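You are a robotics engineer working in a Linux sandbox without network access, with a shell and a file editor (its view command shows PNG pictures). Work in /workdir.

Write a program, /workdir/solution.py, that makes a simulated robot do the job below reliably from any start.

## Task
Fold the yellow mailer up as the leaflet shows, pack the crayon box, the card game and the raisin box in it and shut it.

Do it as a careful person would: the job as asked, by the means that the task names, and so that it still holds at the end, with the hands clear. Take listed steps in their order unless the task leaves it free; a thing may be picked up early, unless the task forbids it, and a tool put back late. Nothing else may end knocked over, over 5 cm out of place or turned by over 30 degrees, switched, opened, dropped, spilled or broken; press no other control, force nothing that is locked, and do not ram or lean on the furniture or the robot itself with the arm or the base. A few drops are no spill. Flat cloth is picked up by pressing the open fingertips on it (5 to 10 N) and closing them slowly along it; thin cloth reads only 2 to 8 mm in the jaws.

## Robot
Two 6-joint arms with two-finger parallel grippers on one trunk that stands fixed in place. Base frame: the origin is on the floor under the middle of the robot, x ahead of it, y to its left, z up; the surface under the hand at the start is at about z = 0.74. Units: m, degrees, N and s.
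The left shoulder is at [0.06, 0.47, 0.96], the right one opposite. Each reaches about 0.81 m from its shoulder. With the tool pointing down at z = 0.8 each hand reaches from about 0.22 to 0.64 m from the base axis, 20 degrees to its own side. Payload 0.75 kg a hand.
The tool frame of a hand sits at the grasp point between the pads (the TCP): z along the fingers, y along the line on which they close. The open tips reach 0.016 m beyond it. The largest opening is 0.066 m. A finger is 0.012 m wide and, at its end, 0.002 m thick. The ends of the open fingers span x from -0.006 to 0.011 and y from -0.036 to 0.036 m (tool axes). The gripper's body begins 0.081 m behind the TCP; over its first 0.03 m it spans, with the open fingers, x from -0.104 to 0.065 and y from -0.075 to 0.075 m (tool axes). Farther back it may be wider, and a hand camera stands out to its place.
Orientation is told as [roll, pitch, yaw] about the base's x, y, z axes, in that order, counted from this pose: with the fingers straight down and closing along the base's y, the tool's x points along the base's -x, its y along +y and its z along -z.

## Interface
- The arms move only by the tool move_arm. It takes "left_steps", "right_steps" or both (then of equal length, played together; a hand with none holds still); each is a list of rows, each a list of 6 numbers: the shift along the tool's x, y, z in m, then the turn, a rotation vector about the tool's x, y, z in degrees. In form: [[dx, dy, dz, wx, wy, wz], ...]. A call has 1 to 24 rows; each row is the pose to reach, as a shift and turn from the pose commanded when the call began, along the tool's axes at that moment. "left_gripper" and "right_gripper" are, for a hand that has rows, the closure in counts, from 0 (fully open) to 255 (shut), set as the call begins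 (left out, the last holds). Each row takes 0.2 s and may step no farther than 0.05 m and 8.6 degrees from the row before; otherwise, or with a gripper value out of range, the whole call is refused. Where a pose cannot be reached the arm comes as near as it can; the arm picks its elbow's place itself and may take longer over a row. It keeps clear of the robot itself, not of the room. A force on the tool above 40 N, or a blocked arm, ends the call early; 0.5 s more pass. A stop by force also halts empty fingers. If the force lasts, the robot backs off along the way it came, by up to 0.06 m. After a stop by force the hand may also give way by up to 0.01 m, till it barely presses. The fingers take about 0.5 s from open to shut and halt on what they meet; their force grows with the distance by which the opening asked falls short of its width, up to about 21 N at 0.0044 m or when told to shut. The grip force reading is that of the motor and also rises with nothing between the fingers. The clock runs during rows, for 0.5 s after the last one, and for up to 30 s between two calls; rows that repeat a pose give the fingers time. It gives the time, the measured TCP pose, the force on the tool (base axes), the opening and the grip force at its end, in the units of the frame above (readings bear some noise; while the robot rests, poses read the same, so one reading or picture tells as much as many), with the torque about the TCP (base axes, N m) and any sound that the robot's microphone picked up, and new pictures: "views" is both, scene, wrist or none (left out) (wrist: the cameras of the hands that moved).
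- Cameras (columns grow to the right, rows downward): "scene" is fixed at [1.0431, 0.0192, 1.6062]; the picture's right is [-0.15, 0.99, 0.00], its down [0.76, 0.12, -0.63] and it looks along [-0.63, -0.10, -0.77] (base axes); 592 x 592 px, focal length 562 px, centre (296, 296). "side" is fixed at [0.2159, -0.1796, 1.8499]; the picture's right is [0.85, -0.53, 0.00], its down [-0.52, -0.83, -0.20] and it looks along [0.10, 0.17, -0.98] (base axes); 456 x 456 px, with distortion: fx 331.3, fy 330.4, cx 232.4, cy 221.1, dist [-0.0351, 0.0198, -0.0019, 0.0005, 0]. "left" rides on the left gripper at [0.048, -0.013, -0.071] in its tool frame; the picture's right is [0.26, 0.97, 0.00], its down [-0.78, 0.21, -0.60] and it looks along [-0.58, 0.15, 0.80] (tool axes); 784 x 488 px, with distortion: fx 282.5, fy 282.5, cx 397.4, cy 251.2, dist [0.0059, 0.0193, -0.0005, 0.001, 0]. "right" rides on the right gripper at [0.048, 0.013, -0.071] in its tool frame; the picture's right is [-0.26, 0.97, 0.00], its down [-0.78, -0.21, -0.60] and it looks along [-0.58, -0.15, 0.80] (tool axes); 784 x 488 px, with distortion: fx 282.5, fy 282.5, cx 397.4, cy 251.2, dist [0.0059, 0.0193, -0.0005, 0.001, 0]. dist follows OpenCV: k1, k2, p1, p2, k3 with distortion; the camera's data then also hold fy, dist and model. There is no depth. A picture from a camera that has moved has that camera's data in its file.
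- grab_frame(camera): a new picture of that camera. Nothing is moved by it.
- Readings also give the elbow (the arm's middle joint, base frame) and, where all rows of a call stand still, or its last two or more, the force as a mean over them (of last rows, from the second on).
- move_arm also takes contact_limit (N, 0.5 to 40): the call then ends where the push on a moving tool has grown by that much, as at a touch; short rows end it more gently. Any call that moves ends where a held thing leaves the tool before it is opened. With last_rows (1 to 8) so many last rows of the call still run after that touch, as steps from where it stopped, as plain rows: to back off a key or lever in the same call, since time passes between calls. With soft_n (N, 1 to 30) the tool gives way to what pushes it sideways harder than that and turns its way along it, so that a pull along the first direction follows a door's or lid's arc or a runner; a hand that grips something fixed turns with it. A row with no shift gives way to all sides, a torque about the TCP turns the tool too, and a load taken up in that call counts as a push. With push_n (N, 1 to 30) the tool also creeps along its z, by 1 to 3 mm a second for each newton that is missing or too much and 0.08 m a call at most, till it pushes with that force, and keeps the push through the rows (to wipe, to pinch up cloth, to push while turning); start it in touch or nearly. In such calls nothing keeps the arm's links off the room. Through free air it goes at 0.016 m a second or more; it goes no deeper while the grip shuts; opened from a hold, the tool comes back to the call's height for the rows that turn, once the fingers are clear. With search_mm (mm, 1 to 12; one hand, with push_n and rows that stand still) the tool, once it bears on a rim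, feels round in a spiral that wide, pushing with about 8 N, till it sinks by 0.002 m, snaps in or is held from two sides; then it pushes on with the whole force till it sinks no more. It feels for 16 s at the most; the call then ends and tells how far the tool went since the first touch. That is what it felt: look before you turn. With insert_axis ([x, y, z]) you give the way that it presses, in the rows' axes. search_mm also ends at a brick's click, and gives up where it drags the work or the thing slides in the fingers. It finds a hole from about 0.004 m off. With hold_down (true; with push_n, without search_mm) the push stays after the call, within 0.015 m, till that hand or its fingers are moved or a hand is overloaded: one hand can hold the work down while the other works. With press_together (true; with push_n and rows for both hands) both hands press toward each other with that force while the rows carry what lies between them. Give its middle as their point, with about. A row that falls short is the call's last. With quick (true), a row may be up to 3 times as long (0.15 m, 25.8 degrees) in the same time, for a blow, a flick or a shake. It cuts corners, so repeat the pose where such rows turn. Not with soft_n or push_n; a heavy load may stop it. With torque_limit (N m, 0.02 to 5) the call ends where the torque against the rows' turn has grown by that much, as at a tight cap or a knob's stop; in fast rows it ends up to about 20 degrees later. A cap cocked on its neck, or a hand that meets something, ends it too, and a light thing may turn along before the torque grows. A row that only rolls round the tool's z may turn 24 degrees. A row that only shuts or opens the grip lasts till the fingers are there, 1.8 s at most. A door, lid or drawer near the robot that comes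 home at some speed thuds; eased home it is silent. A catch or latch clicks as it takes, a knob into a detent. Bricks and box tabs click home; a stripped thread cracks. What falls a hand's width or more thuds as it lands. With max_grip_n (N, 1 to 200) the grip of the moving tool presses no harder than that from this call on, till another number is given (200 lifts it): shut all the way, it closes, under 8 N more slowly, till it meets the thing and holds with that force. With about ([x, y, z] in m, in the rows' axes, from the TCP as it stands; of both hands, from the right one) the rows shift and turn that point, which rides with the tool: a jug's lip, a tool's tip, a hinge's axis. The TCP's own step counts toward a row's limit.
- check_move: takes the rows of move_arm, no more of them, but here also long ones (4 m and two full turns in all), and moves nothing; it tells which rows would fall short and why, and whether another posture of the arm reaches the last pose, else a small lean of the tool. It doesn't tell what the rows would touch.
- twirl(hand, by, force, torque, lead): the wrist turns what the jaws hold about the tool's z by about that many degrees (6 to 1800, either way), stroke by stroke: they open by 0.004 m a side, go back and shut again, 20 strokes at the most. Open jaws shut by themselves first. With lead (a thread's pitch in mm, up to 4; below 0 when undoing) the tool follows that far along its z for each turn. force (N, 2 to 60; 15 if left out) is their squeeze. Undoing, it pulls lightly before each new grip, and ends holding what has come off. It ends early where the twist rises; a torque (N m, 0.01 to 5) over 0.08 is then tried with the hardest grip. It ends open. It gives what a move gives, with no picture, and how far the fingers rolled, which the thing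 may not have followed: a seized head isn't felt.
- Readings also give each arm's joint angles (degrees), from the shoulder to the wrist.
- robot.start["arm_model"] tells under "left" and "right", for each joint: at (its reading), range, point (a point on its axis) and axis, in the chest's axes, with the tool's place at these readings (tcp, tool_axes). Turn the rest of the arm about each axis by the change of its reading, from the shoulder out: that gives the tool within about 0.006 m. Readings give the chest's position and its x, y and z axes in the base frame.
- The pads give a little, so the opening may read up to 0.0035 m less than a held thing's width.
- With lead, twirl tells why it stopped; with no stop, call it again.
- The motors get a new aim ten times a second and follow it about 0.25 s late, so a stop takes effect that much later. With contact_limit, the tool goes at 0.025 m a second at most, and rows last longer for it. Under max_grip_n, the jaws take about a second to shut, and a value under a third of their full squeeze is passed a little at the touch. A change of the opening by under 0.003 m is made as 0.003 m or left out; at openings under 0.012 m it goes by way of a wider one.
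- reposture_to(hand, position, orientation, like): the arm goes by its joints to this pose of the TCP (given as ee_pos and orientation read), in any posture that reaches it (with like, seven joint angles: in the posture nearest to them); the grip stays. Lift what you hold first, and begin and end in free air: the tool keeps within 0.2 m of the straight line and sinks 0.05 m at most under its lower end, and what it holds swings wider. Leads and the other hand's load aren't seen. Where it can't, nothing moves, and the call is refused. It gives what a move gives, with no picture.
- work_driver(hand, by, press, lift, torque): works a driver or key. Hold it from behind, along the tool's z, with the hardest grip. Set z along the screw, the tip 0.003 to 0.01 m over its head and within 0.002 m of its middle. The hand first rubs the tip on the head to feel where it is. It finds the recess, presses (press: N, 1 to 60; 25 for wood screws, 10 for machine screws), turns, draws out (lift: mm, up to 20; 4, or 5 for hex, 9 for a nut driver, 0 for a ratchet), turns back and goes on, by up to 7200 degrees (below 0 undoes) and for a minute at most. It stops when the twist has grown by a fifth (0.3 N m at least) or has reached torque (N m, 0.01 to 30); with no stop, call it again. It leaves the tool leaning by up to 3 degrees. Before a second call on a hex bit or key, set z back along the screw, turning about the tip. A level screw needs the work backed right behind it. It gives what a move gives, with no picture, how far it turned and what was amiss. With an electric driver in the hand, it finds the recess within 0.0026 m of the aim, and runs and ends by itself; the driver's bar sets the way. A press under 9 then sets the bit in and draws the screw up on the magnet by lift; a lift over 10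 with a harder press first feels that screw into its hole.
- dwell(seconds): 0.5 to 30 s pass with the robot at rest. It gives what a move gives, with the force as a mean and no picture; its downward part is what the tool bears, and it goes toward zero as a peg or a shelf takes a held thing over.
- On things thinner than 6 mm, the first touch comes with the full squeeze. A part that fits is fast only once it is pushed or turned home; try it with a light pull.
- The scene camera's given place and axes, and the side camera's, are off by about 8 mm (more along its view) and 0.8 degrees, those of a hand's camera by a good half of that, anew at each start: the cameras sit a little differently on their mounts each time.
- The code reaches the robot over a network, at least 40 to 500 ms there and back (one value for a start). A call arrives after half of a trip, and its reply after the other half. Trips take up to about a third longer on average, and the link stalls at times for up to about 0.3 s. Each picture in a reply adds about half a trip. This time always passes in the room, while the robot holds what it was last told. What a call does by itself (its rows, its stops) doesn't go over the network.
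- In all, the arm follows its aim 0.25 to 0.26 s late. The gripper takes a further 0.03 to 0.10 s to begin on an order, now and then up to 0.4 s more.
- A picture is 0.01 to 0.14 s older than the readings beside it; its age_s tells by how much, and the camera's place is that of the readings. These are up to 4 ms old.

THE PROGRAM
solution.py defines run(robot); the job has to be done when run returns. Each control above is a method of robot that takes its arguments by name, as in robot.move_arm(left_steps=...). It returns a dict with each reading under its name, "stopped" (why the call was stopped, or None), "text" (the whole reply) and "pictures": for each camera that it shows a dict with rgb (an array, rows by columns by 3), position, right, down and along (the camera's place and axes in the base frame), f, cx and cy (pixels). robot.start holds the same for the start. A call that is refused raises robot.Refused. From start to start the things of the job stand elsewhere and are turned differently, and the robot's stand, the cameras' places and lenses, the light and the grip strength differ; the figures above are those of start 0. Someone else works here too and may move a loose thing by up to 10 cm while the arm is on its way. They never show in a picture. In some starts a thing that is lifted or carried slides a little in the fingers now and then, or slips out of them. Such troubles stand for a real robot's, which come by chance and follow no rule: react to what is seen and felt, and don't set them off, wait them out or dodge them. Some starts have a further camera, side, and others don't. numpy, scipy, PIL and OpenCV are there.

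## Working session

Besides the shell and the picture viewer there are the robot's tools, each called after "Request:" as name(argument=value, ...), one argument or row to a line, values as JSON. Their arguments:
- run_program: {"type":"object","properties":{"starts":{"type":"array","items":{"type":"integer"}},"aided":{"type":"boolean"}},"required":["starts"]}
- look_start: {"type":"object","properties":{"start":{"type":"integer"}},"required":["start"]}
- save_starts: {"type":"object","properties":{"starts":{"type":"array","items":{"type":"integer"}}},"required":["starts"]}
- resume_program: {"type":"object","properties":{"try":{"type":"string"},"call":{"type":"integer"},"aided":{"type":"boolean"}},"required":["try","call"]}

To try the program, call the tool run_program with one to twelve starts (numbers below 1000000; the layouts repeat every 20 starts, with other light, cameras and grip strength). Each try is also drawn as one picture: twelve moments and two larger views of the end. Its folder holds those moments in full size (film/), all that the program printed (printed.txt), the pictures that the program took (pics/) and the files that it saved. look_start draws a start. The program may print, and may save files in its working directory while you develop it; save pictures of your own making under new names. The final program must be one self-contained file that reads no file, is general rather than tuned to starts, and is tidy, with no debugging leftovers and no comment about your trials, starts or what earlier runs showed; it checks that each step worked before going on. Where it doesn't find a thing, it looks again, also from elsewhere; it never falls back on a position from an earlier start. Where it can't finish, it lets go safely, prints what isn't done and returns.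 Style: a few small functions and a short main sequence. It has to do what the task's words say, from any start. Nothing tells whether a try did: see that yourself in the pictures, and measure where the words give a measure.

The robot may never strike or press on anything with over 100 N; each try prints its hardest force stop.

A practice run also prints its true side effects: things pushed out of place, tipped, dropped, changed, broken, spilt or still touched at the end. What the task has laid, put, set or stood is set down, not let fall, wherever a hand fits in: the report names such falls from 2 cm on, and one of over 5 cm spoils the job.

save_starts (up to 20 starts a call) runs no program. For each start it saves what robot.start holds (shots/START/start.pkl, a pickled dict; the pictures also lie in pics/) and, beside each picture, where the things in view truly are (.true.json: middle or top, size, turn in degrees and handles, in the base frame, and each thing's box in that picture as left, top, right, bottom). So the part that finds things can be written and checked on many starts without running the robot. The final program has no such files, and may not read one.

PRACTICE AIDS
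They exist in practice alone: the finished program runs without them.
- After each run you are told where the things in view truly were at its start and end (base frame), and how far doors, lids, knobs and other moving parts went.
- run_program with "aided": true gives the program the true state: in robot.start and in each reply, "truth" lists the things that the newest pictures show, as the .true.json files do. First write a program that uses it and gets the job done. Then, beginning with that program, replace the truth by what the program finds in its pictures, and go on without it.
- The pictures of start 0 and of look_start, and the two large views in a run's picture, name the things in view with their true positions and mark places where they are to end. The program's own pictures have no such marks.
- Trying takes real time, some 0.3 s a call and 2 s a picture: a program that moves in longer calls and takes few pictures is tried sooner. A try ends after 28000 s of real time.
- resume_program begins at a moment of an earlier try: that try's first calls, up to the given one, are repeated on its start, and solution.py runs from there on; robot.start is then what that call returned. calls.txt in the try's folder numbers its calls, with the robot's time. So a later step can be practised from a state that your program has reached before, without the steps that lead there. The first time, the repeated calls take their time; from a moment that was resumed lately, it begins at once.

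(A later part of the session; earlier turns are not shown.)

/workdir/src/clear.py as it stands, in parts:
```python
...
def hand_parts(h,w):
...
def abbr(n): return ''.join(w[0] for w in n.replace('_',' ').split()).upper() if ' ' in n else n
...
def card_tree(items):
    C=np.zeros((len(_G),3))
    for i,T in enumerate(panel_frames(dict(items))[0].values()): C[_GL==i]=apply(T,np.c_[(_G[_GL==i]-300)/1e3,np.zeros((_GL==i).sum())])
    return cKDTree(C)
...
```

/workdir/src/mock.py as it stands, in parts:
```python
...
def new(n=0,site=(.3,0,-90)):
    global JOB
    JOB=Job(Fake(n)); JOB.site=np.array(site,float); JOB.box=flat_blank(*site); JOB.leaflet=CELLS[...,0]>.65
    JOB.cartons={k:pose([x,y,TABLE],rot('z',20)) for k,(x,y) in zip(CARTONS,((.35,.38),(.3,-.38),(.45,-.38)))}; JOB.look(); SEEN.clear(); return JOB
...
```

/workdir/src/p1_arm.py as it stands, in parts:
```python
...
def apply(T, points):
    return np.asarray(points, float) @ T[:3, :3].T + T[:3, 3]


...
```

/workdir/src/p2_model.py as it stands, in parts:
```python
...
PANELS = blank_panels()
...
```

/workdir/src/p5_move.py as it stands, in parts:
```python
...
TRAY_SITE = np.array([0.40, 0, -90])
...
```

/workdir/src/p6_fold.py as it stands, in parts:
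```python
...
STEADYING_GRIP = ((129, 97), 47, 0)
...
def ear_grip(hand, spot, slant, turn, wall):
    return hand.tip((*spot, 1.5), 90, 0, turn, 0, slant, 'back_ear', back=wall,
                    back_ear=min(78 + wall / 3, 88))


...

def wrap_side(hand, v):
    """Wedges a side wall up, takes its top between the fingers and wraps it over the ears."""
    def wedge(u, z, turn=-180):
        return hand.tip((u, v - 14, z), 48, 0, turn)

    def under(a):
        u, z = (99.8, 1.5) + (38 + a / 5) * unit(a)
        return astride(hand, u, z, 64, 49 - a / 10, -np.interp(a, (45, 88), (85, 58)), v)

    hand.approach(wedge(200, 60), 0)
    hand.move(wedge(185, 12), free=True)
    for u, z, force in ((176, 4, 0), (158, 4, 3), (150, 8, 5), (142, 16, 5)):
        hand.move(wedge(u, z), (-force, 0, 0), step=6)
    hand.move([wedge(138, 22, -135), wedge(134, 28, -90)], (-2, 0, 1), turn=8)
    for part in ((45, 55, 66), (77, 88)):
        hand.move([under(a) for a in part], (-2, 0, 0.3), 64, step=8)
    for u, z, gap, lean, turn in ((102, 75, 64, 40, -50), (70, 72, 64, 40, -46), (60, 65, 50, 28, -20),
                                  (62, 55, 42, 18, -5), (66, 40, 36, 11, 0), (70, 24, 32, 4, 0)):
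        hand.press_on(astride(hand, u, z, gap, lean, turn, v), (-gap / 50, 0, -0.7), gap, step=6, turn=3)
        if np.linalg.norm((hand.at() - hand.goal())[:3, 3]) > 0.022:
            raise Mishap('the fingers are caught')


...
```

Request:
run_program(
  starts=[0,1,2,3,4,5,6,7],
  aided=true,
)

```text
start 0: the program ran to its end; ended at 1255 s after 468 calls; force stops 0; side effects: none; picture: runs/084_start0/film.png
truly, at the start (base frame, m): yellow mailer middle [0.373, -0.103, 0.741], turned -65.0 degrees; crayon box middle [0.285, 0.28, 0.748], turned 108.0 degrees; yellow mailer inside top [0.377, -0.101, 0.743], turned -65.0 degrees; card game middle [0.255, -0.371, 0.749], turned 83.0 degrees; raisin box middle [0.454, -0.432, 0.749], turned 100.0 degrees; yellow mailer left outer wall middle [0.318, 0.016, 0.741], turned to -0.0 degrees (shut 90.0, open 0.0); yellow mailer left back ear middle [0.402, 0.043, 0.741], turned to 0.0 degrees (shut 90.0, open 0.0); yellow mailer left wall top middle [0.303, 0.048, 0.741], turned to 0.0 degrees (shut 90.0, open 0.0); yellow mailer left inner wall middle [0.288, 0.08, 0.741], turned to 0.0 degrees (shut 90.0, open 0.0); yellow mailer left front ear middle [0.243, -0.031, 0.741], turned to -0.0 degrees (shut 90.0, open 0.0); yellow mailer back wall middle [0.454, -0.065, 0.741], turned to -0.0 degrees (shut 90.0, open 0.0); yellow mailer left lid wing middle [0.486, 0.073, 0.741], turned to 0.0 degrees (shut 90.0, open 0.0); yellow mailer front wall middle [0.293, -0.14, 0.741], turned to 0.0 degrees (shut 90.0, open 0.0); yellow mailer lid middle [0.533, -0.028, 0.741], turned to -0.0 degrees (shut 90.0, open 0.0); yellow mailer right back ear middle [0.504, -0.174, 0.741], turned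 to 0.0 degrees (shut 90.0, open 0.0); yellow mailer right outer wall middle [0.429, -0.221, 0.741], turned to -0.0 degrees (shut 90.0, open 0.0)
truly, at the end (base frame, m): yellow mailer middle [0.354, 0.052, 0.742], turned -126.0 degrees; crayon box middle [0.294, 0.329, 0.748], turned 91.0 degrees; yellow mailer inside top [0.357, 0.05, 0.743], turned -126.0 degrees; card game middle [0.255, -0.371, 0.749], turned 83.0 degrees; raisin box middle [0.454, -0.432, 0.749], turned 100.0 degrees; yellow mailer left front ear middle [0.383, 0.147, 0.774], turned to 91.9 degrees (shut 90.0, open 0.0); yellow mailer front wall middle [0.307, 0.087, 0.774], turned to 86.6 degrees (shut 90.0, open 0.0); yellow mailer left inner wall middle [0.454, 0.189, 0.792], turned to 10.2 degrees (shut 90.0, open 0.0); yellow mailer left outer wall middle [0.431, 0.157, 0.748], turned to 10.7 degrees (shut 90.0, open 0.0); yellow mailer left wall top middle [0.45, 0.183, 0.757], turned to 59.6 degrees (shut 90.0, open 0.0); yellow mailer left back ear middle [0.458, 0.09, 0.781], turned to 94.7 degrees (shut 90.0, open 0.0); yellow mailer right front ear middle [0.271, -0.004, 0.774], turned to 92.5 degrees (shut 90.0, open 0.0); yellow mailer right lid wing middle [0.403, -0.123, 0.824], turned to -5.1 degrees (shut 90.0, open 0.0); yellow mailer right inner wall middle [0.277, -0.052, 0.826], turned to 0.6 degrees (shut 90.0, open 0.0); yellow mailer back wall middle [0.418, 0.005, 0.764], turned to 44.6 degrees (shut 90.0, open 0.0); yellow mailer right wall top middle [0.27, -0.062, 0.793], turned to 62.1 degrees (shut 90.0, open 0.0)
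truly, parts that move: yellow mailer left outer wall turns from 90 (shut) to 0 (open) degrees: -0 at the start, -0 to 45.1 on the way, 10.7 at the end; yellow mailer left back ear turns from 90 (shut) to 0 (open) degrees: 0 at the start, 0 to 164.7 on the way, 94.7 at the end; yellow mailer left wall top turns from 90 (shut) to 0 (open) degrees: 0 at the start, -5.7 to 107.6 on the way, 59.6 at the end; yellow mailer left inner wall turns from 90 (shut) to 0 (open) degrees: 0 at the start, 0 to 35.3 on the way, 10.2 at the end; yellow mailer left front ear turns from 90 (shut) to 0 (open) degrees: -0 at the start, -49.2 to 154.7 on the way, 91.9 at the end; yellow mailer back wall turns from 90 (shut) to 0 (open) degrees: -0 at the start, -0 to 92.5 on the way, 44.6 at the end; yellow mailer left lid wing turns from 90 (shut) to 0 (open) degrees: 0 at the start, 0 to 0 on the way, 0 at the end; yellow mailer front wall turns from 90 (shut) to 0 (open) degrees: 0 at the start, 0 to 152.2 on the way, 86.6 at the end
locking the right wall: the fingers are caught
locking the right wall: the fingers are caught
locking the right wall: a move fell short
locking the right wall: a move fell short
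Stopped, since locking the right wall did not work. Not done: folding the tray, packing the cartons, shutting the mailer

start 1: the program ran to its end; ended at 1237 s after 470 calls; force stops 1, the hardest at 40 N; side effects: none; picture: runs/084_start1/film.png
truly, at the start (base frame, m): yellow mailer middle [0.297, -0.001, 0.741], turned -112.0 degrees; crayon box middle [0.231, 0.279, 0.748], turned 15.0 degrees; yellow mailer inside top [0.301, -0.003, 0.743], turned -112.0 degrees; card game middle [0.225, -0.329, 0.749], turned -58.0 degrees; raisin box middle [0.421, -0.37, 0.749], turned 61.0 degrees; yellow mailer left outer wall middle [0.347, 0.12, 0.741], turned to -0.0 degrees (shut 90.0, open 0.0); yellow mailer left wall top middle [0.361, 0.153, 0.741], turned to 0.0 degrees (shut 90.0, open 0.0); yellow mailer left back ear middle [0.424, 0.077, 0.741], turned to 0.0 degrees (shut 90.0, open 0.0); yellow mailer left front ear middle [0.262, 0.143, 0.741], turned to -0.0 degrees (shut 90.0, open 0.0); yellow mailer left inner wall middle [0.374, 0.186, 0.741], turned to 0.0 degrees (shut 90.0, open 0.0); yellow mailer right lid wing middle [0.419, -0.171, 0.741], turned to 0.0 degrees (shut 90.0, open 0.0); yellow mailer back wall middle [0.38, -0.035, 0.741], turned to -0.0 degrees (shut 90.0, open 0.0); yellow mailer front wall middle [0.215, 0.032, 0.741], turned to 0.0 degrees (shut 90.0, open 0.0); yellow mailer left lid wing middle [0.503, 0.035, 0.741], turned to 0.0 degrees (shut 90.0, open 0.0); yellow mailer right back ear middle [0.333, -0.146, 0.741], turned to 0.0 degrees (shut 90.0, open 0.0); yellow mailer lid middle [0.461, -0.068, 0.741], turned to -0.0 degrees (shut 90.0, open 0.0)
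truly, at the end (base frame, m): yellow mailer middle [0.363, 0.069, 0.741], turned -134.0 degrees; crayon box middle [0.275, 0.304, 0.748], turned 1.0 degrees; yellow mailer inside top [0.365, 0.067, 0.743], turned -134.0 degrees; card game middle [0.225, -0.329, 0.749], turned -58.0 degrees; raisin box middle [0.421, -0.37, 0.749], turned 61.0 degrees; yellow mailer front wall middle [0.318, 0.112, 0.773], turned to 80.5 degrees (shut 90.0, open 0.0); yellow mailer left front ear middle [0.401, 0.163, 0.776], turned to 92.1 degrees (shut 90.0, open 0.0); yellow mailer left inner wall middle [0.477, 0.19, 0.792], turned to 18.8 degrees (shut 90.0, open 0.0); yellow mailer left outer wall middle [0.453, 0.164, 0.748], turned to 11.0 degrees (shut 90.0, open 0.0); yellow mailer left wall top middle [0.475, 0.188, 0.757], turned to 57.4 degrees (shut 90.0, open 0.0); yellow mailer right front ear middle [0.271, 0.027, 0.776], turned to 91.5 degrees (shut 90.0, open 0.0); yellow mailer left back ear middle [0.471, 0.095, 0.781], turned to 94.1 degrees (shut 90.0, open 0.0); yellow mailer right inner wall middle [0.278, -0.019, 0.824], turned to 11.8 degrees (shut 90.0, open 0.0); yellow mailer right lid wing middle [0.391, -0.111, 0.823], turned to -11.1 degrees (shut 90.0, open 0.0); yellow mailer right outer wall middle [0.28, -0.017, 0.766], turned to 48.3 degrees (shut 90.0, open 0.0); yellow mailer back wall middle [0.42, 0.014, 0.764], turned to 44.7 degrees (shut 90.0, open 0.0)
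truly, parts that move: yellow mailer left outer wall turns from 90 (shut) to 0 (open) degrees: -0 at the start, -0 to 43.9 on the way, 11 at the end; yellow mailer left wall top turns from 90 (shut) to 0 (open) degrees: 0 at the start, -6.8 to 105.2 on the way, 57.4 at the end; yellow mailer left back ear turns from 90 (shut) to 0 (open) degrees: 0 at the start, 0 to 163.8 on the way, 94.1 at the end; yellow mailer left front ear turns from 90 (shut) to 0 (open) degrees: -0 at the start, -43.6 to 154 on the way, 92.1 at the end; yellow mailer left inner wall turns from 90 (shut) to 0 (open) degrees: 0 at the start, -0.1 to 59.6 on the way, 18.8 at the end; yellow mailer right lid wing turns from 90 (shut) to 0 (open) degrees: 0 at the start, -27.6 to 5.7 on the way, -11.1 at the end; yellow mailer back wall turns from 90 (shut) to 0 (open) degrees: -0 at the start, -0 to 92.5 on the way, 44.7 at the end; yellow mailer front wall turns from 90 (shut) to 0 (open) degrees: 0 at the start, 0 to 150.7 on the way, 80.5 at the end
locking the right wall: the fingers are caught
locking the right wall: stopped in row 4 (right hand): the force on the tool passed its limit at 40 N (the readings are from after the stop); the commanded pose is now the measured one
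locking the right wall: a move fell short
locking the right wall: a move fell short
Stopped, since locking the right wall did not work. Not done: folding the tray, packing the cartons, shutting the mailer

start 2: the program ran to its end; ended at 1931 s after 631 calls; force stops 0; side effects: none; picture: runs/084_start2/film.png
truly, at the start (base frame, m): yellow mailer middle [0.303, 0.027, 0.741], turned -87.0 degrees; crayon box middle [0.398, 0.423, 0.748], turned 151.0 degrees; yellow mailer inside top [0.307, 0.027, 0.743], turned -87.0 degrees; card game middle [0.283, -0.342, 0.749], turned 83.0 degrees; raisin box middle [0.567, -0.177, 0.749], turned -57.0 degrees; yellow mailer right inner wall middle [0.315, -0.175, 0.741], turned to 0.0 degrees (shut 90.0, open 0.0); yellow mailer right wall top middle [0.313, -0.14, 0.741], turned to 0.0 degrees (shut 90.0, open 0.0); yellow mailer right back ear middle [0.397, -0.088, 0.741], turned to 0.0 degrees (shut 90.0, open 0.0); yellow mailer left back ear middle [0.384, 0.151, 0.741], turned to 0.0 degrees (shut 90.0, open 0.0); yellow mailer right outer wall middle [0.31, -0.104, 0.741], turned to -0.0 degrees (shut 90.0, open 0.0); yellow mailer left wall top middle [0.293, 0.193, 0.741], turned to 0.0 degrees (shut 90.0, open 0.0); yellow mailer left outer wall middle [0.295, 0.157, 0.741], turned to -0.0 degrees (shut 90.0, open 0.0); yellow mailer left inner wall middle [0.291, 0.228, 0.741], turned to 0.0 degrees (shut 90.0, open 0.0); yellow mailer left lid wing middle [0.473, 0.148, 0.741], turned to 0.0 degrees (shut 90.0, open 0.0); yellow mailer right lid wing middle [0.486, -0.074, 0.741], turned to 0.0 degrees (shut 90.0, open 0.0); yellow mailer right front ear middle [0.222, -0.098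, 0.741], turned to -0.0 degrees (shut 90.0, open 0.0)
truly, at the end (base frame, m): yellow mailer left wall top middle [0.417, 0.093, 0.807], turned to 81.3 degrees (shut 90.0, open 0.0); yellow mailer right wall top middle [0.424, -0.098, 0.807], turned to 86.4 degrees (shut 90.0, open 0.0); yellow mailer left outer wall middle [0.417, 0.096, 0.774], turned to 89.6 degrees (shut 90.0, open 0.0); yellow mailer left inner wall middle [0.417, 0.089, 0.776], turned to 98.0 degrees (shut 90.0, open 0.0); yellow mailer right outer wall middle [0.424, -0.101, 0.774], turned to 89.6 degrees (shut 90.0, open 0.0); yellow mailer left lid wing middle [0.419, 0.081, 0.78], turned to 98.5 degrees (shut 90.0, open 0.0); yellow mailer right inner wall middle [0.424, -0.094, 0.775], turned to 93.0 degrees (shut 90.0, open 0.0); yellow mailer right lid wing middle [0.425, -0.086, 0.78], turned to 97.7 degrees (shut 90.0, open 0.0); yellow mailer front wall middle [0.364, -0.005, 0.774], turned to 89.4 degrees (shut 90.0, open 0.0); yellow mailer lid middle [0.421, -0.003, 0.804], turned to 91.5 degrees (shut 90.0, open 0.0); yellow mailer tuck flap middle [0.367, -0.004, 0.773], turned to 88.1 degrees (shut 90.0, open 0.0); yellow mailer back wall middle [0.476, -0.001, 0.774], turned to 91.0 degrees (shut 90.0, open 0.0)
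truly, parts that move: yellow mailer right inner wall turns from 90 (shut) to 0 (open) degrees: 0 at the start, 0 to 110.4 on the way, 93 at the end; yellow mailer right wall top turns from 90 (shut) to 0 (open) degrees: 0 at the start, -3.4 to 106.8 on the way, 86.4 at the end; yellow mailer right back ear turns from 90 (shut) to 0 (open) degrees: 0 at the start, 0 to 165.2 on the way, 89.5 at the end; yellow mailer left back ear turns from 90 (shut) to 0 (open) degrees: 0 at the start, 0 to 163.3 on the way, 89.5 at the end; yellow mailer right outer wall turns from 90 (shut) to 0 (open) degrees: -0 at the start, -0.6 to 90.5 on the way, 89.6 at the end; yellow mailer left wall top turns from 90 (shut) to 0 (open) degrees: 0 at the start, -5.5 to 110.2 on the way, 81.3 at the end; yellow mailer left outer wall turns from 90 (shut) to 0 (open) degrees: -0 at the start, -0 to 90.4 on the way, 89.6 at the end; yellow mailer left inner wall turns from 90 (shut) to 0 (open) degrees: 0 at the start, 0 to 111.3 on the way, 98 at the end
The mailer is folded, packed and shut.

start 3: the program ran to its end; ended at 1432 s after 483 calls; force stops 0; side effects: none; picture: runs/084_start3/film.png
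truly, at the start (base frame, m): yellow mailer middle [0.31, -0.009, 0.741], turned -100.0 degrees; crayon box middle [0.559, 0.247, 0.748], turned -109.0 degrees; yellow mailer inside top [0.314, -0.009, 0.743], turned -100.0 degrees; card game middle [0.413, -0.28, 0.749], turned 49.0 degrees; raisin box middle [0.525, -0.274, 0.749], turned -29.0 degrees; yellow mailer right inner wall middle [0.277, -0.208, 0.741], turned to 0.0 degrees (shut 90.0, open 0.0); yellow mailer right back ear middle [0.377, -0.141, 0.741], turned to 0.0 degrees (shut 90.0, open 0.0); yellow mailer right wall top middle [0.283, -0.173, 0.741], turned to 0.0 degrees (shut 90.0, open 0.0); yellow mailer right lid wing middle [0.466, -0.147, 0.741], turned to 0.0 degrees (shut 90.0, open 0.0); yellow mailer right outer wall middle [0.289, -0.138, 0.741], turned to -0.0 degrees (shut 90.0, open 0.0); yellow mailer front wall middle [0.223, 0.006, 0.741], turned to 0.0 degrees (shut 90.0, open 0.0); yellow mailer left front ear middle [0.244, 0.124, 0.741], turned to -0.0 degrees (shut 90.0, open 0.0); yellow mailer left outer wall middle [0.332, 0.121, 0.741], turned to -0.0 degrees (shut 90.0, open 0.0); yellow mailer left wall top middle [0.338, 0.156, 0.741], turned to 0.0 degrees (shut 90.0, open 0.0); yellow mailer right front ear middle [0.204, -0.112, 0.741], turned to -0.0 degrees (shut 90.0, open 0.0); yellow mailer back wall middle [0.398, -0.023, 0.741], turned to -0.0 degrees (shut 90.0, open 0.0)
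truly, at the end (base frame, m): yellow mailer middle [0.358, 0.075, 0.742], turned -136.0 degrees; crayon box middle [0.524, 0.33, 0.748], turned -90.0 degrees; yellow mailer inside top [0.36, 0.072, 0.743], turned -136.0 degrees; card game middle [0.424, -0.304, 0.749], turned 43.0 degrees; raisin box middle [0.525, -0.357, 0.749], turned -45.0 degrees; yellow mailer front wall middle [0.318, 0.116, 0.774], turned to 88.9 degrees (shut 90.0, open 0.0); yellow mailer left front ear middle [0.404, 0.163, 0.773], turned to 92.1 degrees (shut 90.0, open 0.0); yellow mailer left inner wall middle [0.479, 0.19, 0.792], turned to 14.7 degrees (shut 90.0, open 0.0); yellow mailer right front ear middle [0.268, 0.033, 0.773], turned to 92.2 degrees (shut 90.0, open 0.0); yellow mailer left outer wall middle [0.452, 0.165, 0.747], turned to 10.4 degrees (shut 90.0, open 0.0); yellow mailer left wall top middle [0.476, 0.188, 0.757], turned to 60.3 degrees (shut 90.0, open 0.0); yellow mailer left back ear middle [0.467, 0.095, 0.781], turned to 94.9 degrees (shut 90.0, open 0.0); yellow mailer right inner wall middle [0.262, -0.016, 0.82], turned to 15.9 degrees (shut 90.0, open 0.0); yellow mailer right lid wing middle [0.376, -0.105, 0.825], turned to -4.8 degrees (shut 90.0, open 0.0); yellow mailer right outer wall middle [0.269, -0.01, 0.763], turned to 41.3 degrees (shut 90.0, open 0.0); yellow mailer back wall middle [0.413, 0.017, 0.765], turned to 44.8 degrees (shut 90.0, open 0.0)
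truly, parts that move: yellow mailer right inner wall turns from 90 (shut) to 0 (open) degrees: 0 at the start, 0 to 42.5 on the way, 15.9 at the end; yellow mailer right back ear turns from 90 (shut) to 0 (open) degrees: 0 at the start, 0 to 161.9 on the way, 89 at the end; yellow mailer right wall top turns from 90 (shut) to 0 (open) degrees: 0 at the start, -6.5 to 107.1 on the way, 59.6 at the end; yellow mailer right lid wing turns from 90 (shut) to 0 (open) degrees: 0 at the start, -21.7 to 1.8 on the way, -4.8 at the end; yellow mailer right outer wall turns from 90 (shut) to 0 (open) degrees: -0 at the start, -0.3 to 76.7 on the way, 41.3 at the end; yellow mailer front wall turns from 90 (shut) to 0 (open) degrees: 0 at the start, 0 to 151 on the way, 88.9 at the end; yellow mailer left front ear turns from 90 (shut) to 0 (open) degrees: -0 at the start, -44.8 to 154.2 on the way, 92.1 at the end; yellow mailer left outer wall turns from 90 (shut) to 0 (open) degrees: -0 at the start, -0 to 43.6 on the way, 10.4 at the end
locking the right wall: the fingers are caught
locking the right wall: the fingers are caught
locking the right wall: a move fell short
locking the right wall: a move fell short
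Stopped, since locking the right wall did not work. Not done: folding the tray, packing the cartons, shutting the mailer

start 4: the program ran to its end; ended at 1239 s after 453 calls; force stops 1, the hardest at 49 N; side effects: none; picture: runs/084_start4/film.png
truly, at the start (base frame, m): yellow mailer middle [0.267, 0.053, 0.741], turned -87.0 degrees; crayon box middle [0.384, 0.382, 0.748], turned 67.0 degrees; yellow mailer inside top [0.271, 0.053, 0.743], turned -87.0 degrees; card game middle [0.338, -0.318, 0.749], turned -125.0 degrees; raisin box middle [0.435, -0.309, 0.749], turned -94.0 degrees; yellow mailer left lid wing middle [0.438, 0.172, 0.741], turned to 0.0 degrees (shut 90.0, open 0.0); yellow mailer left back ear middle [0.349, 0.177, 0.741], turned to 0.0 degrees (shut 90.0, open 0.0); yellow mailer back wall middle [0.356, 0.057, 0.741], turned to -0.0 degrees (shut 90.0, open 0.0); yellow mailer lid middle [0.444, 0.062, 0.741], turned to -0.0 degrees (shut 90.0, open 0.0); yellow mailer left outer wall middle [0.261, 0.184, 0.741], turned to -0.0 degrees (shut 90.0, open 0.0); yellow mailer tuck flap middle [0.527, 0.066, 0.741], turned to -0.0 degrees (shut 90.0, open 0.0); yellow mailer left wall top middle [0.259, 0.219, 0.741], turned to 0.0 degrees (shut 90.0, open 0.0); yellow mailer right wall top middle [0.276, -0.114, 0.741], turned to 0.0 degrees (shut 90.0, open 0.0); yellow mailer right inner wall middle [0.277, -0.149, 0.741], turned to 0.0 degrees (shut 90.0, open 0.0); yellow mailer right back ear middle [0.361, -0.063, 0.741], turned to 0.0 degrees (shut 90.0, open 0.0); yellow mailer right outer wall middle [0.274, -0.078, 0.741], turned to -0.0 degrees (shut 90.0, open 0.0)
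truly, at the end (base frame, m): yellow mailer middle [0.338, 0.081, 0.742], turned -142.0 degrees; crayon box middle [0.384, 0.382, 0.748], turned 67.0 degrees; yellow mailer inside top [0.341, 0.078, 0.743], turned -142.0 degrees; card game middle [0.338, -0.292, 0.749], turned -126.0 degrees; raisin box middle [0.435, -0.309, 0.749], turned -94.0 degrees; yellow mailer front wall middle [0.302, 0.126, 0.774], turned to 87.0 degrees (shut 90.0, open 0.0); yellow mailer left front ear middle [0.391, 0.165, 0.774], turned to 92.5 degrees (shut 90.0, open 0.0); yellow mailer right front ear middle [0.244, 0.049, 0.774], turned to 92.2 degrees (shut 90.0, open 0.0); yellow mailer left outer wall middle [0.441, 0.162, 0.747], turned to 10.2 degrees (shut 90.0, open 0.0); yellow mailer left inner wall middle [0.469, 0.184, 0.791], turned to 18.6 degrees (shut 90.0, open 0.0); yellow mailer right inner wall middle [0.241, 0.004, 0.821], turned to 14.0 degrees (shut 90.0, open 0.0); yellow mailer left wall top middle [0.467, 0.182, 0.756], turned to 57.6 degrees (shut 90.0, open 0.0); yellow mailer left back ear middle [0.45, 0.091, 0.781], turned to 93.3 degrees (shut 90.0, open 0.0); yellow mailer right outer wall middle [0.243, 0.006, 0.765], turned to 46.1 degrees (shut 90.0, open 0.0); yellow mailer right wall top middle [0.227, -0.007, 0.792], turned to 63.4 degrees (shut 90.0, open 0.0); yellow mailer back wall middle [0.388, 0.018, 0.764], turned to 44.4 degrees (shut 90.0, open 0.0)
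truly, parts that move: yellow mailer left lid wing turns from 90 (shut) to 0 (open) degrees: 0 at the start, 0 to 0.2 on the way, 0.1 at the end; yellow mailer left back ear turns from 90 (shut) to 0 (open) degrees: 0 at the start, 0 to 162.1 on the way, 93.3 at the end; yellow mailer back wall turns from 90 (shut) to 0 (open) degrees: -0 at the start, -0 to 91.2 on the way, 44.4 at the end; yellow mailer lid turns from 90 (shut) to 0 (open) degrees: -0 at the start, -0.8 to 4.2 on the way, 0.2 at the end; yellow mailer left outer wall turns from 90 (shut) to 0 (open) degrees: -0 at the start, -0 to 43.4 on the way, 10.2 at the end; yellow mailer tuck flap turns from 90 (shut) to 0 (open) degrees: -0 at the start, -0 to -0 on the way, -0 at the end; yellow mailer left wall top turns from 90 (shut) to 0 (open) degrees: 0 at the start, -5.8 to 105.8 on the way, 57.6 at the end; yellow mailer right wall top turns from 90 (shut) to 0 (open) degrees: 0 at the start, -4.8 to 107.9 on the way, 63.4 at the end
locking the right wall: stopped in row 7 (left hand): the force on the tool passed its limit at 49 N (the readings are from after the stop); the commanded pose is now the measured one
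locking the right wall: a move fell short
locking the right wall: a move fell short
locking the right wall: a move fell short
Stopped, since locking the right wall did not work. Not done: folding the tray, packing the cartons, shutting the mailer

start 5: the program ran to its end; ended at 1195 s after 433 calls; force stops 1, the hardest at 40 N; side effects: none; picture: runs/084_start5/film.png
truly, at the start (base frame, m): yellow mailer middle [0.306, 0.016, 0.741], turned -91.0 degrees; crayon box middle [0.295, 0.349, 0.748], turned 131.0 degrees; yellow mailer inside top [0.31, 0.016, 0.743], turned -91.0 degrees; card game middle [0.327, -0.329, 0.749], turned 75.0 degrees; raisin box middle [0.545, -0.326, 0.749], turned -33.0 degrees; yellow mailer right inner wall middle [0.301, -0.186, 0.741], turned to 0.0 degrees (shut 90.0, open 0.0); yellow mailer right back ear middle [0.391, -0.106, 0.741], turned to 0.0 degrees (shut 90.0, open 0.0); yellow mailer right lid wing middle [0.48, -0.099, 0.741], turned to 0.0 degrees (shut 90.0, open 0.0); yellow mailer left outer wall middle [0.308, 0.147, 0.741], turned to -0.0 degrees (shut 90.0, open 0.0); yellow mailer left front ear middle [0.22, 0.137, 0.741], turned to -0.0 degrees (shut 90.0, open 0.0); yellow mailer right wall top middle [0.302, -0.151, 0.741], turned to 0.0 degrees (shut 90.0, open 0.0); yellow mailer left wall top middle [0.309, 0.183, 0.741], turned to 0.0 degrees (shut 90.0, open 0.0); yellow mailer front wall middle [0.217, 0.017, 0.741], turned to 0.0 degrees (shut 90.0, open 0.0); yellow mailer left inner wall middle [0.31, 0.218, 0.741], turned to 0.0 degrees (shut 90.0, open 0.0); yellow mailer right outer wall middle [0.303, -0.115, 0.741], turned to -0.0 degrees (shut 90.0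, open 0.0); yellow mailer left back ear middle [0.396, 0.134, 0.741], turned to 0.0 degrees (shut 90.0, open 0.0)
truly, at the end (base frame, m): yellow mailer middle [0.347, 0.083, 0.741], turned -129.0 degrees; crayon box middle [0.295, 0.349, 0.748], turned 131.0 degrees; yellow mailer inside top [0.35, 0.081, 0.743], turned -129.0 degrees; card game middle [0.325, -0.329, 0.749], turned 76.0 degrees; raisin box middle [0.545, -0.326, 0.749], turned -33.0 degrees; yellow mailer left front ear middle [0.381, 0.177, 0.774], turned to 92.8 degrees (shut 90.0, open 0.0); yellow mailer front wall middle [0.302, 0.121, 0.774], turned to 86.5 degrees (shut 90.0, open 0.0); yellow mailer left inner wall middle [0.452, 0.212, 0.792], turned to 17.0 degrees (shut 90.0, open 0.0); yellow mailer left outer wall middle [0.43, 0.184, 0.747], turned to 10.3 degrees (shut 90.0, open 0.0); yellow mailer left wall top middle [0.451, 0.21, 0.757], turned to 59.9 degrees (shut 90.0, open 0.0); yellow mailer left back ear middle [0.453, 0.117, 0.781], turned to 93.3 degrees (shut 90.0, open 0.0); yellow mailer right front ear middle [0.261, 0.032, 0.774], turned to 91.5 degrees (shut 90.0, open 0.0); yellow mailer right inner wall middle [0.266, -0.015, 0.826], turned to 2.3 degrees (shut 90.0, open 0.0); yellow mailer back wall middle [0.408, 0.033, 0.764], turned to 44.4 degrees (shut 90.0, open 0.0); yellow mailer right outer wall middle [0.27, -0.009, 0.766], turned to 48.5 degrees (shut 90.0, open 0.0); yellow mailer right wall top middle [0.258, -0.025, 0.794], turned to 60.9 degrees (shut 90.0, open 0.0)
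truly, parts that move: yellow mailer right inner wall turns from 90 (shut) to 0 (open) degrees: 0 at the start, 0 to 15.7 on the way, 2.3 at the end; yellow mailer right back ear turns from 90 (shut) to 0 (open) degrees: 0 at the start, 0 to 161.7 on the way, 91.1 at the end; yellow mailer right lid wing turns from 90 (shut) to 0 (open) degrees: 0 at the start, -45.1 to 1.2 on the way, -20.4 at the end; yellow mailer left outer wall turns from 90 (shut) to 0 (open) degrees: -0 at the start, -0 to 43 on the way, 10.3 at the end; yellow mailer left front ear turns from 90 (shut) to 0 (open) degrees: -0 at the start, -46.6 to 155.5 on the way, 92.8 at the end; yellow mailer right wall top turns from 90 (shut) to 0 (open) degrees: 0 at the start, -2.5 to 113.5 on the way, 60.9 at the end; yellow mailer left wall top turns from 90 (shut) to 0 (open) degrees: 0 at the start, -4.6 to 107.1 on the way, 59.9 at the end; yellow mailer front wall turns from 90 (shut) to 0 (open) degrees: 0 at the start, 0 to 151.5 on the way, 86.5 at the end
locking the right wall: the fingers are caught
locking the right wall: stopped in row 4 (right hand): the force on the tool passed its limit at 40 N (the readings are from after the stop); the commanded pose is now the measured one
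locking the right wall: a move fell short
locking the right wall: a move fell short
Stopped, since locking the right wall did not work. Not done: folding the tray, packing the cartons, shutting the mailer

start 6: the program ran to its end; ended at 1412 s after 473 calls; force stops 1, the hardest at 47 N; side effects: none; picture: runs/084_start6/film.png
truly, at the start (base frame, m): yellow mailer middle [0.338, -0.107, 0.741], turned -76.0 degrees; crayon box middle [0.606, 0.119, 0.748], turned 8.0 degrees; yellow mailer inside top [0.342, -0.107, 0.743], turned -76.0 degrees; card game middle [0.588, -0.311, 0.749], turned 124.0 degrees; raisin box middle [0.496, -0.445, 0.749], turned -109.0 degrees; yellow mailer right inner wall middle [0.386, -0.304, 0.741], turned to 0.0 degrees (shut 90.0, open 0.0); yellow mailer right wall top middle [0.378, -0.27, 0.741], turned to 0.0 degrees (shut 90.0, open 0.0); yellow mailer right outer wall middle [0.369, -0.235, 0.741], turned to -0.0 degrees (shut 90.0, open 0.0); yellow mailer right front ear middle [0.282, -0.245, 0.741], turned to -0.0 degrees (shut 90.0, open 0.0); yellow mailer left outer wall middle [0.307, 0.02, 0.741], turned to -0.0 degrees (shut 90.0, open 0.0); yellow mailer left wall top middle [0.298, 0.055, 0.741], turned to 0.0 degrees (shut 90.0, open 0.0); yellow mailer left front ear middle [0.225, -0.012, 0.741], turned to -0.0 degrees (shut 90.0, open 0.0); yellow mailer left inner wall middle [0.29, 0.089, 0.741], turned to 0.0 degrees (shut 90.0, open 0.0); yellow mailer left back ear middle [0.395, 0.03, 0.741], turned to 0.0 degrees (shut 90.0, open 0.0); yellow mailer right back ear middle [0.452, -0.203, 0.741], turned to 0.0 degrees (shut 90.0, open 0.0); yellow mailer front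 wall middle [0.252, -0.129, 0.741], turned to -0.0 degrees (shut 90.0, open 0.0)
truly, at the end (base frame, m): yellow mailer middle [0.336, 0.076, 0.742], turned -137.0 degrees; crayon box middle [0.52, 0.306, 0.748], turned 0.0 degrees; yellow mailer inside top [0.339, 0.073, 0.743], turned -137.0 degrees; card game middle [0.588, -0.311, 0.749], turned 124.0 degrees; raisin box middle [0.496, -0.445, 0.749], turned -109.0 degrees; yellow mailer front wall middle [0.297, 0.118, 0.774], turned to 88.3 degrees (shut 90.0, open 0.0); yellow mailer left front ear middle [0.383, 0.164, 0.773], turned to 91.8 degrees (shut 90.0, open 0.0); yellow mailer left inner wall middle [0.458, 0.189, 0.792], turned to 18.3 degrees (shut 90.0, open 0.0); yellow mailer left outer wall middle [0.432, 0.165, 0.747], turned to 10.4 degrees (shut 90.0, open 0.0); yellow mailer right front ear middle [0.245, 0.036, 0.773], turned to 92.3 degrees (shut 90.0, open 0.0); yellow mailer left wall top middle [0.456, 0.187, 0.757], turned to 58.5 degrees (shut 90.0, open 0.0); yellow mailer right inner wall middle [0.248, -0.005, 0.823], turned to 15.5 degrees (shut 90.0, open 0.0); yellow mailer left back ear middle [0.446, 0.094, 0.781], turned to 94.3 degrees (shut 90.0, open 0.0); yellow mailer right outer wall middle [0.248, -0.005, 0.766], turned to 48.8 degrees (shut 90.0, open 0.0); yellow mailer right wall top middle [0.233, -0.019, 0.794], turned to 61.3 degrees (shut 90.0, open 0.0); yellow mailer back wall middle [0.39, 0.017, 0.764], turned to 44.3 degrees (shut 90.0, open 0.0)
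truly, parts that move: yellow mailer right inner wall turns from 90 (shut) to 0 (open) degrees: 0 at the start, 0 to 40.5 on the way, 15.5 at the end; yellow mailer right wall top turns from 90 (shut) to 0 (open) degrees: 0 at the start, -6.6 to 106.9 on the way, 61.3 at the end; yellow mailer right outer wall turns from 90 (shut) to 0 (open) degrees: -0 at the start, -0.1 to 90.5 on the way, 48.8 at the end; yellow mailer right front ear turns from 90 (shut) to 0 (open) degrees: -0 at the start, -47.8 to 154.3 on the way, 92.3 at the end; yellow mailer left outer wall turns from 90 (shut) to 0 (open) degrees: -0 at the start, -0 to 43.1 on the way, 10.4 at the end; yellow mailer left wall top turns from 90 (shut) to 0 (open) degrees: 0 at the start, -5.6 to 111.8 on the way, 58.5 at the end; yellow mailer left front ear turns from 90 (shut) to 0 (open) degrees: -0 at the start, -47.8 to 153.7 on the way, 91.8 at the end; yellow mailer left inner wall turns from 90 (shut) to 0 (open) degrees: 0 at the start, 0 to 59.6 on the way, 18.3 at the end
locking the right wall: stopped in row 7 (left hand): the force on the tool passed its limit at 47 N (the readings are from after the stop); the commanded pose is now the measured one
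locking the right wall: a move fell short
locking the right wall: a move fell short
locking the right wall: a move fell short
Stopped, since locking the right wall did not work. Not done: folding the tray, packing the cartons, shutting the mailer

start 7: the program ran to its end; ended at 1415 s after 522 calls; force stops 0; side effects: none; picture: runs/084_start7/film.png
truly, at the start (base frame, m): yellow mailer middle [0.323, -0.015, 0.741], turned -64.0 degrees; crayon box middle [0.55, 0.311, 0.748], turned -83.0 degrees; yellow mailer inside top [0.326, -0.013, 0.743], turned -64.0 degrees; card game middle [0.479, -0.306, 0.749], turned -117.0 degrees; raisin box middle [0.337, -0.317, 0.749], turned 166.0 degrees; yellow mailer right inner wall middle [0.41, -0.197, 0.741], turned to 0.0 degrees (shut 90.0, open 0.0); yellow mailer right wall top middle [0.395, -0.165, 0.741], turned to 0.0 degrees (shut 90.0, open 0.0); yellow mailer right outer wall middle [0.38, -0.133, 0.741], turned to -0.0 degrees (shut 90.0, open 0.0); yellow mailer right front ear middle [0.296, -0.161, 0.741], turned to -0.0 degrees (shut 90.0, open 0.0); yellow mailer right back ear middle [0.454, -0.085, 0.741], turned to 0.0 degrees (shut 90.0, open 0.0); yellow mailer left outer wall middle [0.266, 0.103, 0.741], turned to -0.0 degrees (shut 90.0, open 0.0); yellow mailer left wall top middle [0.25, 0.135, 0.741], turned to 0.0 degrees (shut 90.0, open 0.0); yellow mailer left front ear middle [0.192, 0.055, 0.741], turned to -0.0 degrees (shut 90.0, open 0.0); yellow mailer left back ear middle [0.35, 0.131, 0.741], turned to 0.0 degrees (shut 90.0, open 0.0); yellow mailer front wall middle [0.243, -0.054, 0.741], turned to 0.0 degrees (shut 90.0, open 0.0); yellow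 mailer left inner wall middle [0.235, 0.167, 0.741], turned to 0.0 degrees (shut 90.0, open 0.0)
truly, at the end (base frame, m): yellow mailer middle [0.345, 0.061, 0.742], turned -136.0 degrees; crayon box middle [0.55, 0.311, 0.748], turned -83.0 degrees; yellow mailer inside top [0.348, 0.058, 0.743], turned -136.0 degrees; card game middle [0.487, -0.332, 0.749], turned -136.0 degrees; raisin box middle [0.338, -0.249, 0.749], turned 166.0 degrees; yellow mailer front wall middle [0.305, 0.102, 0.774], turned to 87.9 degrees (shut 90.0, open 0.0); yellow mailer left front ear middle [0.39, 0.15, 0.774], turned to 91.3 degrees (shut 90.0, open 0.0); yellow mailer left inner wall middle [0.467, 0.18, 0.792], turned to 6.9 degrees (shut 90.0, open 0.0); yellow mailer left outer wall middle [0.438, 0.152, 0.748], turned to 11.5 degrees (shut 90.0, open 0.0); yellow mailer right front ear middle [0.255, 0.019, 0.774], turned to 91.6 degrees (shut 90.0, open 0.0); yellow mailer left wall top middle [0.462, 0.175, 0.758], turned to 60.7 degrees (shut 90.0, open 0.0); yellow mailer left back ear middle [0.455, 0.082, 0.781], turned to 94.4 degrees (shut 90.0, open 0.0); yellow mailer right lid wing middle [0.374, -0.122, 0.817], turned to -30.9 degrees (shut 90.0, open 0.0); yellow mailer right inner wall middle [0.251, -0.031, 0.823], turned to 8.6 degrees (shut 90.0, open 0.0); yellow mailer right outer wall middle [0.258, -0.024, 0.764], turned to 44.2 degrees (shut 90.0, open 0.0); yellow mailer back wall middle [0.401, 0.004, 0.764], turned to 44.4 degrees (shut 90.0, open 0.0)
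truly, parts that move: yellow mailer right inner wall turns from 90 (shut) to 0 (open) degrees: 0 at the start, 0 to 28.2 on the way, 8.6 at the end; yellow mailer right wall top turns from 90 (shut) to 0 (open) degrees: 0 at the start, -3.5 to 110.3 on the way, 57.7 at the end; yellow mailer right outer wall turns from 90 (shut) to 0 (open) degrees: -0 at the start, -0.3 to 84.3 on the way, 44.2 at the end; yellow mailer right front ear turns from 90 (shut) to 0 (open) degrees: -0 at the start, -53.8 to 153.6 on the way, 91.6 at the end; yellow mailer right back ear turns from 90 (shut) to 0 (open) degrees: 0 at the start, 0 to 164.4 on the way, 89.3 at the end; yellow mailer left outer wall turns from 90 (shut) to 0 (open) degrees: -0 at the start, -0 to 45.9 on the way, 11.5 at the end; yellow mailer left wall top turns from 90 (shut) to 0 (open) degrees: 0 at the start, -6.7 to 109.9 on the way, 60.7 at the end; yellow mailer left front ear turns from 90 (shut) to 0 (open) degrees: -0 at the start, -53.8 to 154 on the way, 91.3 at the end
locking the right wall: the fingers are caught
locking the right wall: the fingers are caught
locking the right wall: a move fell short
locking the right wall: a move fell short
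Stopped, since locking the right wall did not work. Not done: folding the tray, packing the cartons, shutting the mailer
```

```bash
cd /workdir; f(){ awk '/locking the '$2' wall/{f++} f==1' runs/084_start$1/trace.txt | grep -E "wrap_side|stand_back|look f|STOP|seat" | sed -E 's/<[a-z_]*:[0-9]*//; s/  +/ /g; s/,t0//; s/press_on:4 //; s/wrap_side/ws/' | head -$3 | cut -c1-115; }; f 0 right 15; f 3 right 12; f 4 right 6;  f 2 right 22; f 2 left 18
```

```text
406 take_back_ear:3 l[1,1,3] | 
408 stand_back:5 l[0,0,0] | back=59 @402,-8,-89 
409 stand_back:5 l[0,0,0] | back=72 @402,-8,-88 
410 stand_back:5 l[-1,0,0] | back=86 LBE=89 
411 look:2 r[1,0,2] | 
413 look front=89(87) back=85(86) @399,-6,-88.6 (402,-8,-88)
414 approach:1 r[-1,2,-5]w0.0 | 
415 approach:2 r[-2,1,-3] | 
416 ws:10 r[-2,3,3] | 
417 ws:12 l[0,0,0] r[-1,3,3] | 
418 ws:12 l[0,1,-2] r[1,3,5] | LBE=92 @404,-5,-89 
419 ws:12 l[1,6,-3] r[0,4,8] | LBE=97 RO=20 @408,0,-90 
420 ws:12 l[-11,-6,-3] r[-13,-5,10] | LBE=94 LO=11 RO=57 RT=63 @391,-13,-94 
421 ws:13 l[-9,-6,-3] r[-6,0,8] | LBE=98 RO=56 @382,-9,-99,t3 
422 ws:15 l[-9,-6,-3] r[-5,-1,6]w63.6 | LBE=94 RBE=89 RO=84 @388,-13,-95,t3 
420 take_back_ear:3 l[0,0,2] | 
422 stand_back:5 l[0,0,0] | back=58 @407,-6,-89 
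423 stand_back:5 l[1,0,0] | back=72 LBE=87 @408,-6,-88 
424 stand_back:5 l[0,0,0] | back=86 @408,-6,-88,t1 
425 look:2 r[-2,-1,2] | 
427 look front=86(84) back=86(86) @405,-5,-87.8 (408,-6,-88)
428 approach:1 r[0,3,-1]w0.0 | 
429 approach:2 r[0,2,0] | 
430 ws:10 r[0,4,1] | 
431 ws:12 l[0,0,-1] r[4,11,9] | card[427, -327, 749],43.0 
432 ws:12 l[-1,0,-1] r[5,12,11] | LBE=89 RO=14 @407,-5,-88 card[427, -310, 749],43.0,t0 
433 ws:12 l[-2,1,-2] r[-3,5,10] | LBE=98 LO=11 RO=25 @398,4,-96 card[424, -304, 749],43.0,t0 
381 take_back_ear:3 l[-2,1,3] | 
383 stand_back:5 l[-1,1,0] | back=58 @398,-9,-90 
384 stand_back:5 l[-1,1,0] | back=72 
385 stand_back:5 l[-1,0,0] | back=86 
386 look:2 r[1,-2,-2] | 
388 look front=78(84) back=85(86) LT=45(58) LI=34(18) @398,-7,-89.5 (398,-9,-90)
393 look front=86(85) back=43(43) @404,-5,-90.1 (403,-8,-90)
396 take_back_ear:3 l[1,0,2] | 
398 stand_back:5 l[0,0,0] | back=58 
399 stand_back:5 l[-1,0,0] | back=72 
400 stand_back:5 l[-1,0,0] | back=86 @404,-9,-90 
401 look:2 r[0,-2,-1] | 
403 look front=84(85) back=86(86) @404,-5,-89.4 (404,-9,-90)
404 approach:1 r[-1,3,1]w0.0 | @403,-9,-90 
405 approach:2 r[0,1,1] | 
406 ws:10 r[0,5,2] | 
407 ws:12 l[-1,0,-1] r[-1,3,1] | 
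408 ws:12 l[0,1,-1] r[0,3,2] | LBE=90 LO=11 @406,-6,-90 
409 ws:12 l[3,6,-2] r[-1,2,4] | LBE=94 RO=17 @409,1,-91 
410 ws:12 l[0,5,-2] r[-11,-3,8] | LBE=96 RO=41 RT=60 @403,-1,-95 
411 ws:13 l[-8,-5,-3] r[-7,-2,5] | LBE=97 RO=53 RI=14 @384,-7,-100,t2 
412 ws:15 l[-7,-5,-3] r[-5,0,4]w64.0 | LBE=91 RBE=89 RO=81 @395,-14,-94,t2 
413 ws:15 l[-7,-5,-3] r[3,3,2]w63.6 | LBE=93 RBE=90 RO=90 @393,-12,-95,t3 
414 l[-6,-4,-3] r[1,-3,-2]w63.9 | LBE=95 RBE=91 RW=-2 RO=88 @391,-9,-97,t3 
415 l[5,5,-4] r[15,14,0]w63.6 | LBE=96 RBE=95 RO=90 RT=65 @404,3,-94,t2 
416 l[4,3,-4] r[-3,-2,1]w49.7 | LBE=98 RFE=93 RBE=96 RW=-1 RO=85 RT=82 RI=20 @396,7,-99 
417 l[4,3,-4] r[-2,6,7]w41.9 | LBE=96 RBE=95 RW=-5 RO=83 RT=80 RI=32 @401,4,-96 
418 l[2,1,-4] r[-6,-1,5]w36.1 | RFE=89 RBE=90 RW=-3 RO=88 RT=87 RI=51 @398,2,-96 
436 approach:1 l[-1,3,-1]w0.0 | 
437 approach:2 l[0,0,-2] | 
438 ws:10 l[-2,4,2] | 
439 ws:12 l[0,2,2] r[1,0,0] | 
440 ws:12 l[1,1,4] r[0,-1,0] | @397,-11,-96 
441 ws:12 l[7,9,5] r[1,0,0] | LO=16 LT=65 @400,-12,-98 
442 ws:12 l[-11,-1,9] r[-7,-4,0] | LO=54 LT=64 LI=17 RT=82 @397,-3,-97 
443 ws:13 l[-4,0,5] r[-10,-9,0] | LO=57 RT=84 RI=97 @388,1,-95,t3 
444 ws:15 l[-3,1,4]w64.0 r[-9,-9,0] | LO=80 RI=96 
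445 ws:15 l[4,6,3]w63.7 r[-8,-9,0] | LO=90 RW=-1 RT=85 @389,0,-95,t3 
446 l[0,-2,0]w64.0 r[-7,-9,0] | LO=86 @390,-2,-96,t2 
447 l[3,1,0]w64.4 r[-7,-8,-1] | LO=90 LT=71 LI=23 @390,-3,-96,t1 
448 l[2,-1,0]w50.8 r[-4,-7,0] | LBE=92 LT=72 LI=25 @393,-6,-96 
449 l[-1,-1,2]w41.9 r[-3,-6,-1] | LT=82 LI=28 @394,-8,-97 
450 l[-1,1,3]w35.7 r[-2,-5,-1] | LO=89 LT=98 LI=34 @395,-8,-97 
451 l[-3,0,4]w32.1 r[-2,-5,-1] | LO=90 LT=99 LI=50 @395,-9,-97 
452 l[-2,-2,4]w32.1 r[-2,-5,-1] | LFE=91 LBE=91 LI=61 RI=95 @394,-8,-96 
453 l[0,-4,-2]w8.2 r[-1,-5,-1] | LFE=90 LBE=90 LT=69 LI=111 RT=86 @393,-9,-96,t1 
```

```bash
cd /workdir/src && cat >> clear.py <<'E'
def near(h,T,box,w=0,lim=.02,skip=('base',)):
    p,names=hand_parts(h,w); d,i=card_tree(tuple(box.items())).query(apply(T,p),distance_upper_bound=lim); out={}
    for k in np.argsort(-d):
        if d[k]<1 and list(PANELS)[_GL[i[k]]] not in skip: out[names[k]+'~'+abbr(list(PANELS)[_GL[i[k]]])]=round(d[k]*1e3)
    return out
E
cat > t.py <<'E'
from mock import *
j=new(0); j.place=TRAY_SITE; j.box.update({'back':43,'front':87,'left back_ear':88,'right back_ear':88,'left front_ear':92,'right front_ear':92,'left top':60}); L,R=j.hands.values()
for LO,LI in ((11,10),(11,19),(19,10),(19,19),(26,19)):
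    b={**j.box,'left outer':LO,'left inner':LI}; sp,sl,tu=STEADYING_GRIP
    print(LO,LI,[{k:v for k,v in near('left',ear_grip(L,sp,sl,tu,w),{**b,'back':w},g).items() if 'BE' not in k} for w,g in ((43,40),(72,2),(86,2),(90,28))])
E
python t.py; cd ..; for s in 4 6; do src/tr 084_$s $(grep -m1 "STOP.*limit" runs/084_start$s/trace.txt | awk '{print $1-2, $1}') 140; done; for s in 1 3 4 7; do src/lg 084_$s | grep -E "^[0-9]+ front ->" | tail -2| cut -c1-100; done
```

```text
11 10 [{}, {}, {'fing~LFE': 4, 'tip~LFE': 6}, {'rail~LI': 19, 'fing~LFE': 10, 'tip~LFE': 10, 'fing~front': 13}]
11 19 [{}, {}, {'fing~LFE': 4, 'tip~LFE': 6}, {'fing~LFE': 10, 'tip~LFE': 10, 'rail~LI': 18, 'fing~front': 13}]
19 10 [{}, {}, {'rail~LI': 13, 'fing~LFE': 4, 'tip~LFE': 6}, {'fing~LFE': 10, 'tip~LFE': 10, 'rail~LI': 12, 'fing~front': 13}]
19 19 [{}, {}, {'fing~LFE': 4, 'rail~LI': 14, 'tip~LFE': 6}, {'fing~LI': 16, 'fing~LFE': 10, 'rail~LI': 12, 'tip~LFE': 10, 'fing~front': 13}]
26 19 [{'fing~LI': 9, 'tip~LI': 19}, {'fing~LI': 19}, {'fing~LI': 18, 'fing~LFE': 4, 'rail~LI': 10, 'tip~LFE': 6}, {'fing~LI': 5, 'rail~LI': 9, 'fing~LFE': 10, 'tip~LFE': 10, 'fing~front': 13}]
417 press_on:4 l[1,1,0] r[5,1,-1]w0.0 | back=87 lid=-1 RW=-139 @347,77,-142 
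418 press_on:4 l[1,1,0] r[6,-2,-5] | RW=-137 
419 press_on:4 l[-4,0,13] | back=82 lid=2 LBE=140 RW=-139 @347,74,-144,t4 
419 STOP press_on:4 stopped in row 7 (left hand): the force on the tool passed its limit at 49 N (the readings are from after the stop); the
419 MISHAP stopped in row 7 (left hand): the force on the tool passed its limit at 49 N (the readings are from after the stop); the commande
437 press_on:4 l[2,-2,-3] r[4,0,0]w0.0 | back=90 LBE=139 @341,75,-138 
438 press_on:4 l[2,-2,-3] r[5,-2,-4] | RW=-137 
439 press_on:4 l[-3,-2,10] | front=92 back=85 lid=2 RW=-140 @342,72,-140,t4 
439 STOP press_on:4 stopped in row 7 (left hand): the force on the tool passed its limit at 47 N (the readings are from after the stop); the
439 MISHAP stopped in row 7 (left hand): the force on the tool passed its limit at 47 N (the readings are from after the stop); the commande
202 front -> front=20(21) back=45(45) (403,3,-92)
223 front -> front=84(90) back=43(44) LFE=-18(-23) RFE=-17(-22) (402,7,-91)
217 front -> front=25(23) back=45(45) (396,7,-91)
238 front -> front=93(90) back=43(43) LFE=-25(-24) RFE=-24(-23) (394,9,-90)
178 front -> front=21(22) back=44(45) (395,4,-92)
199 front -> front=94(92) back=43(44) LFE=-28(-28) RFE=-28(-28) (394,7,-90)
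256 front -> front=23(23) back=44(44) (386,5,-91)
277 front -> front=94(92) back=44(44) LFE=-29(-30) RFE=-29(-30) (384,7,-89)
```

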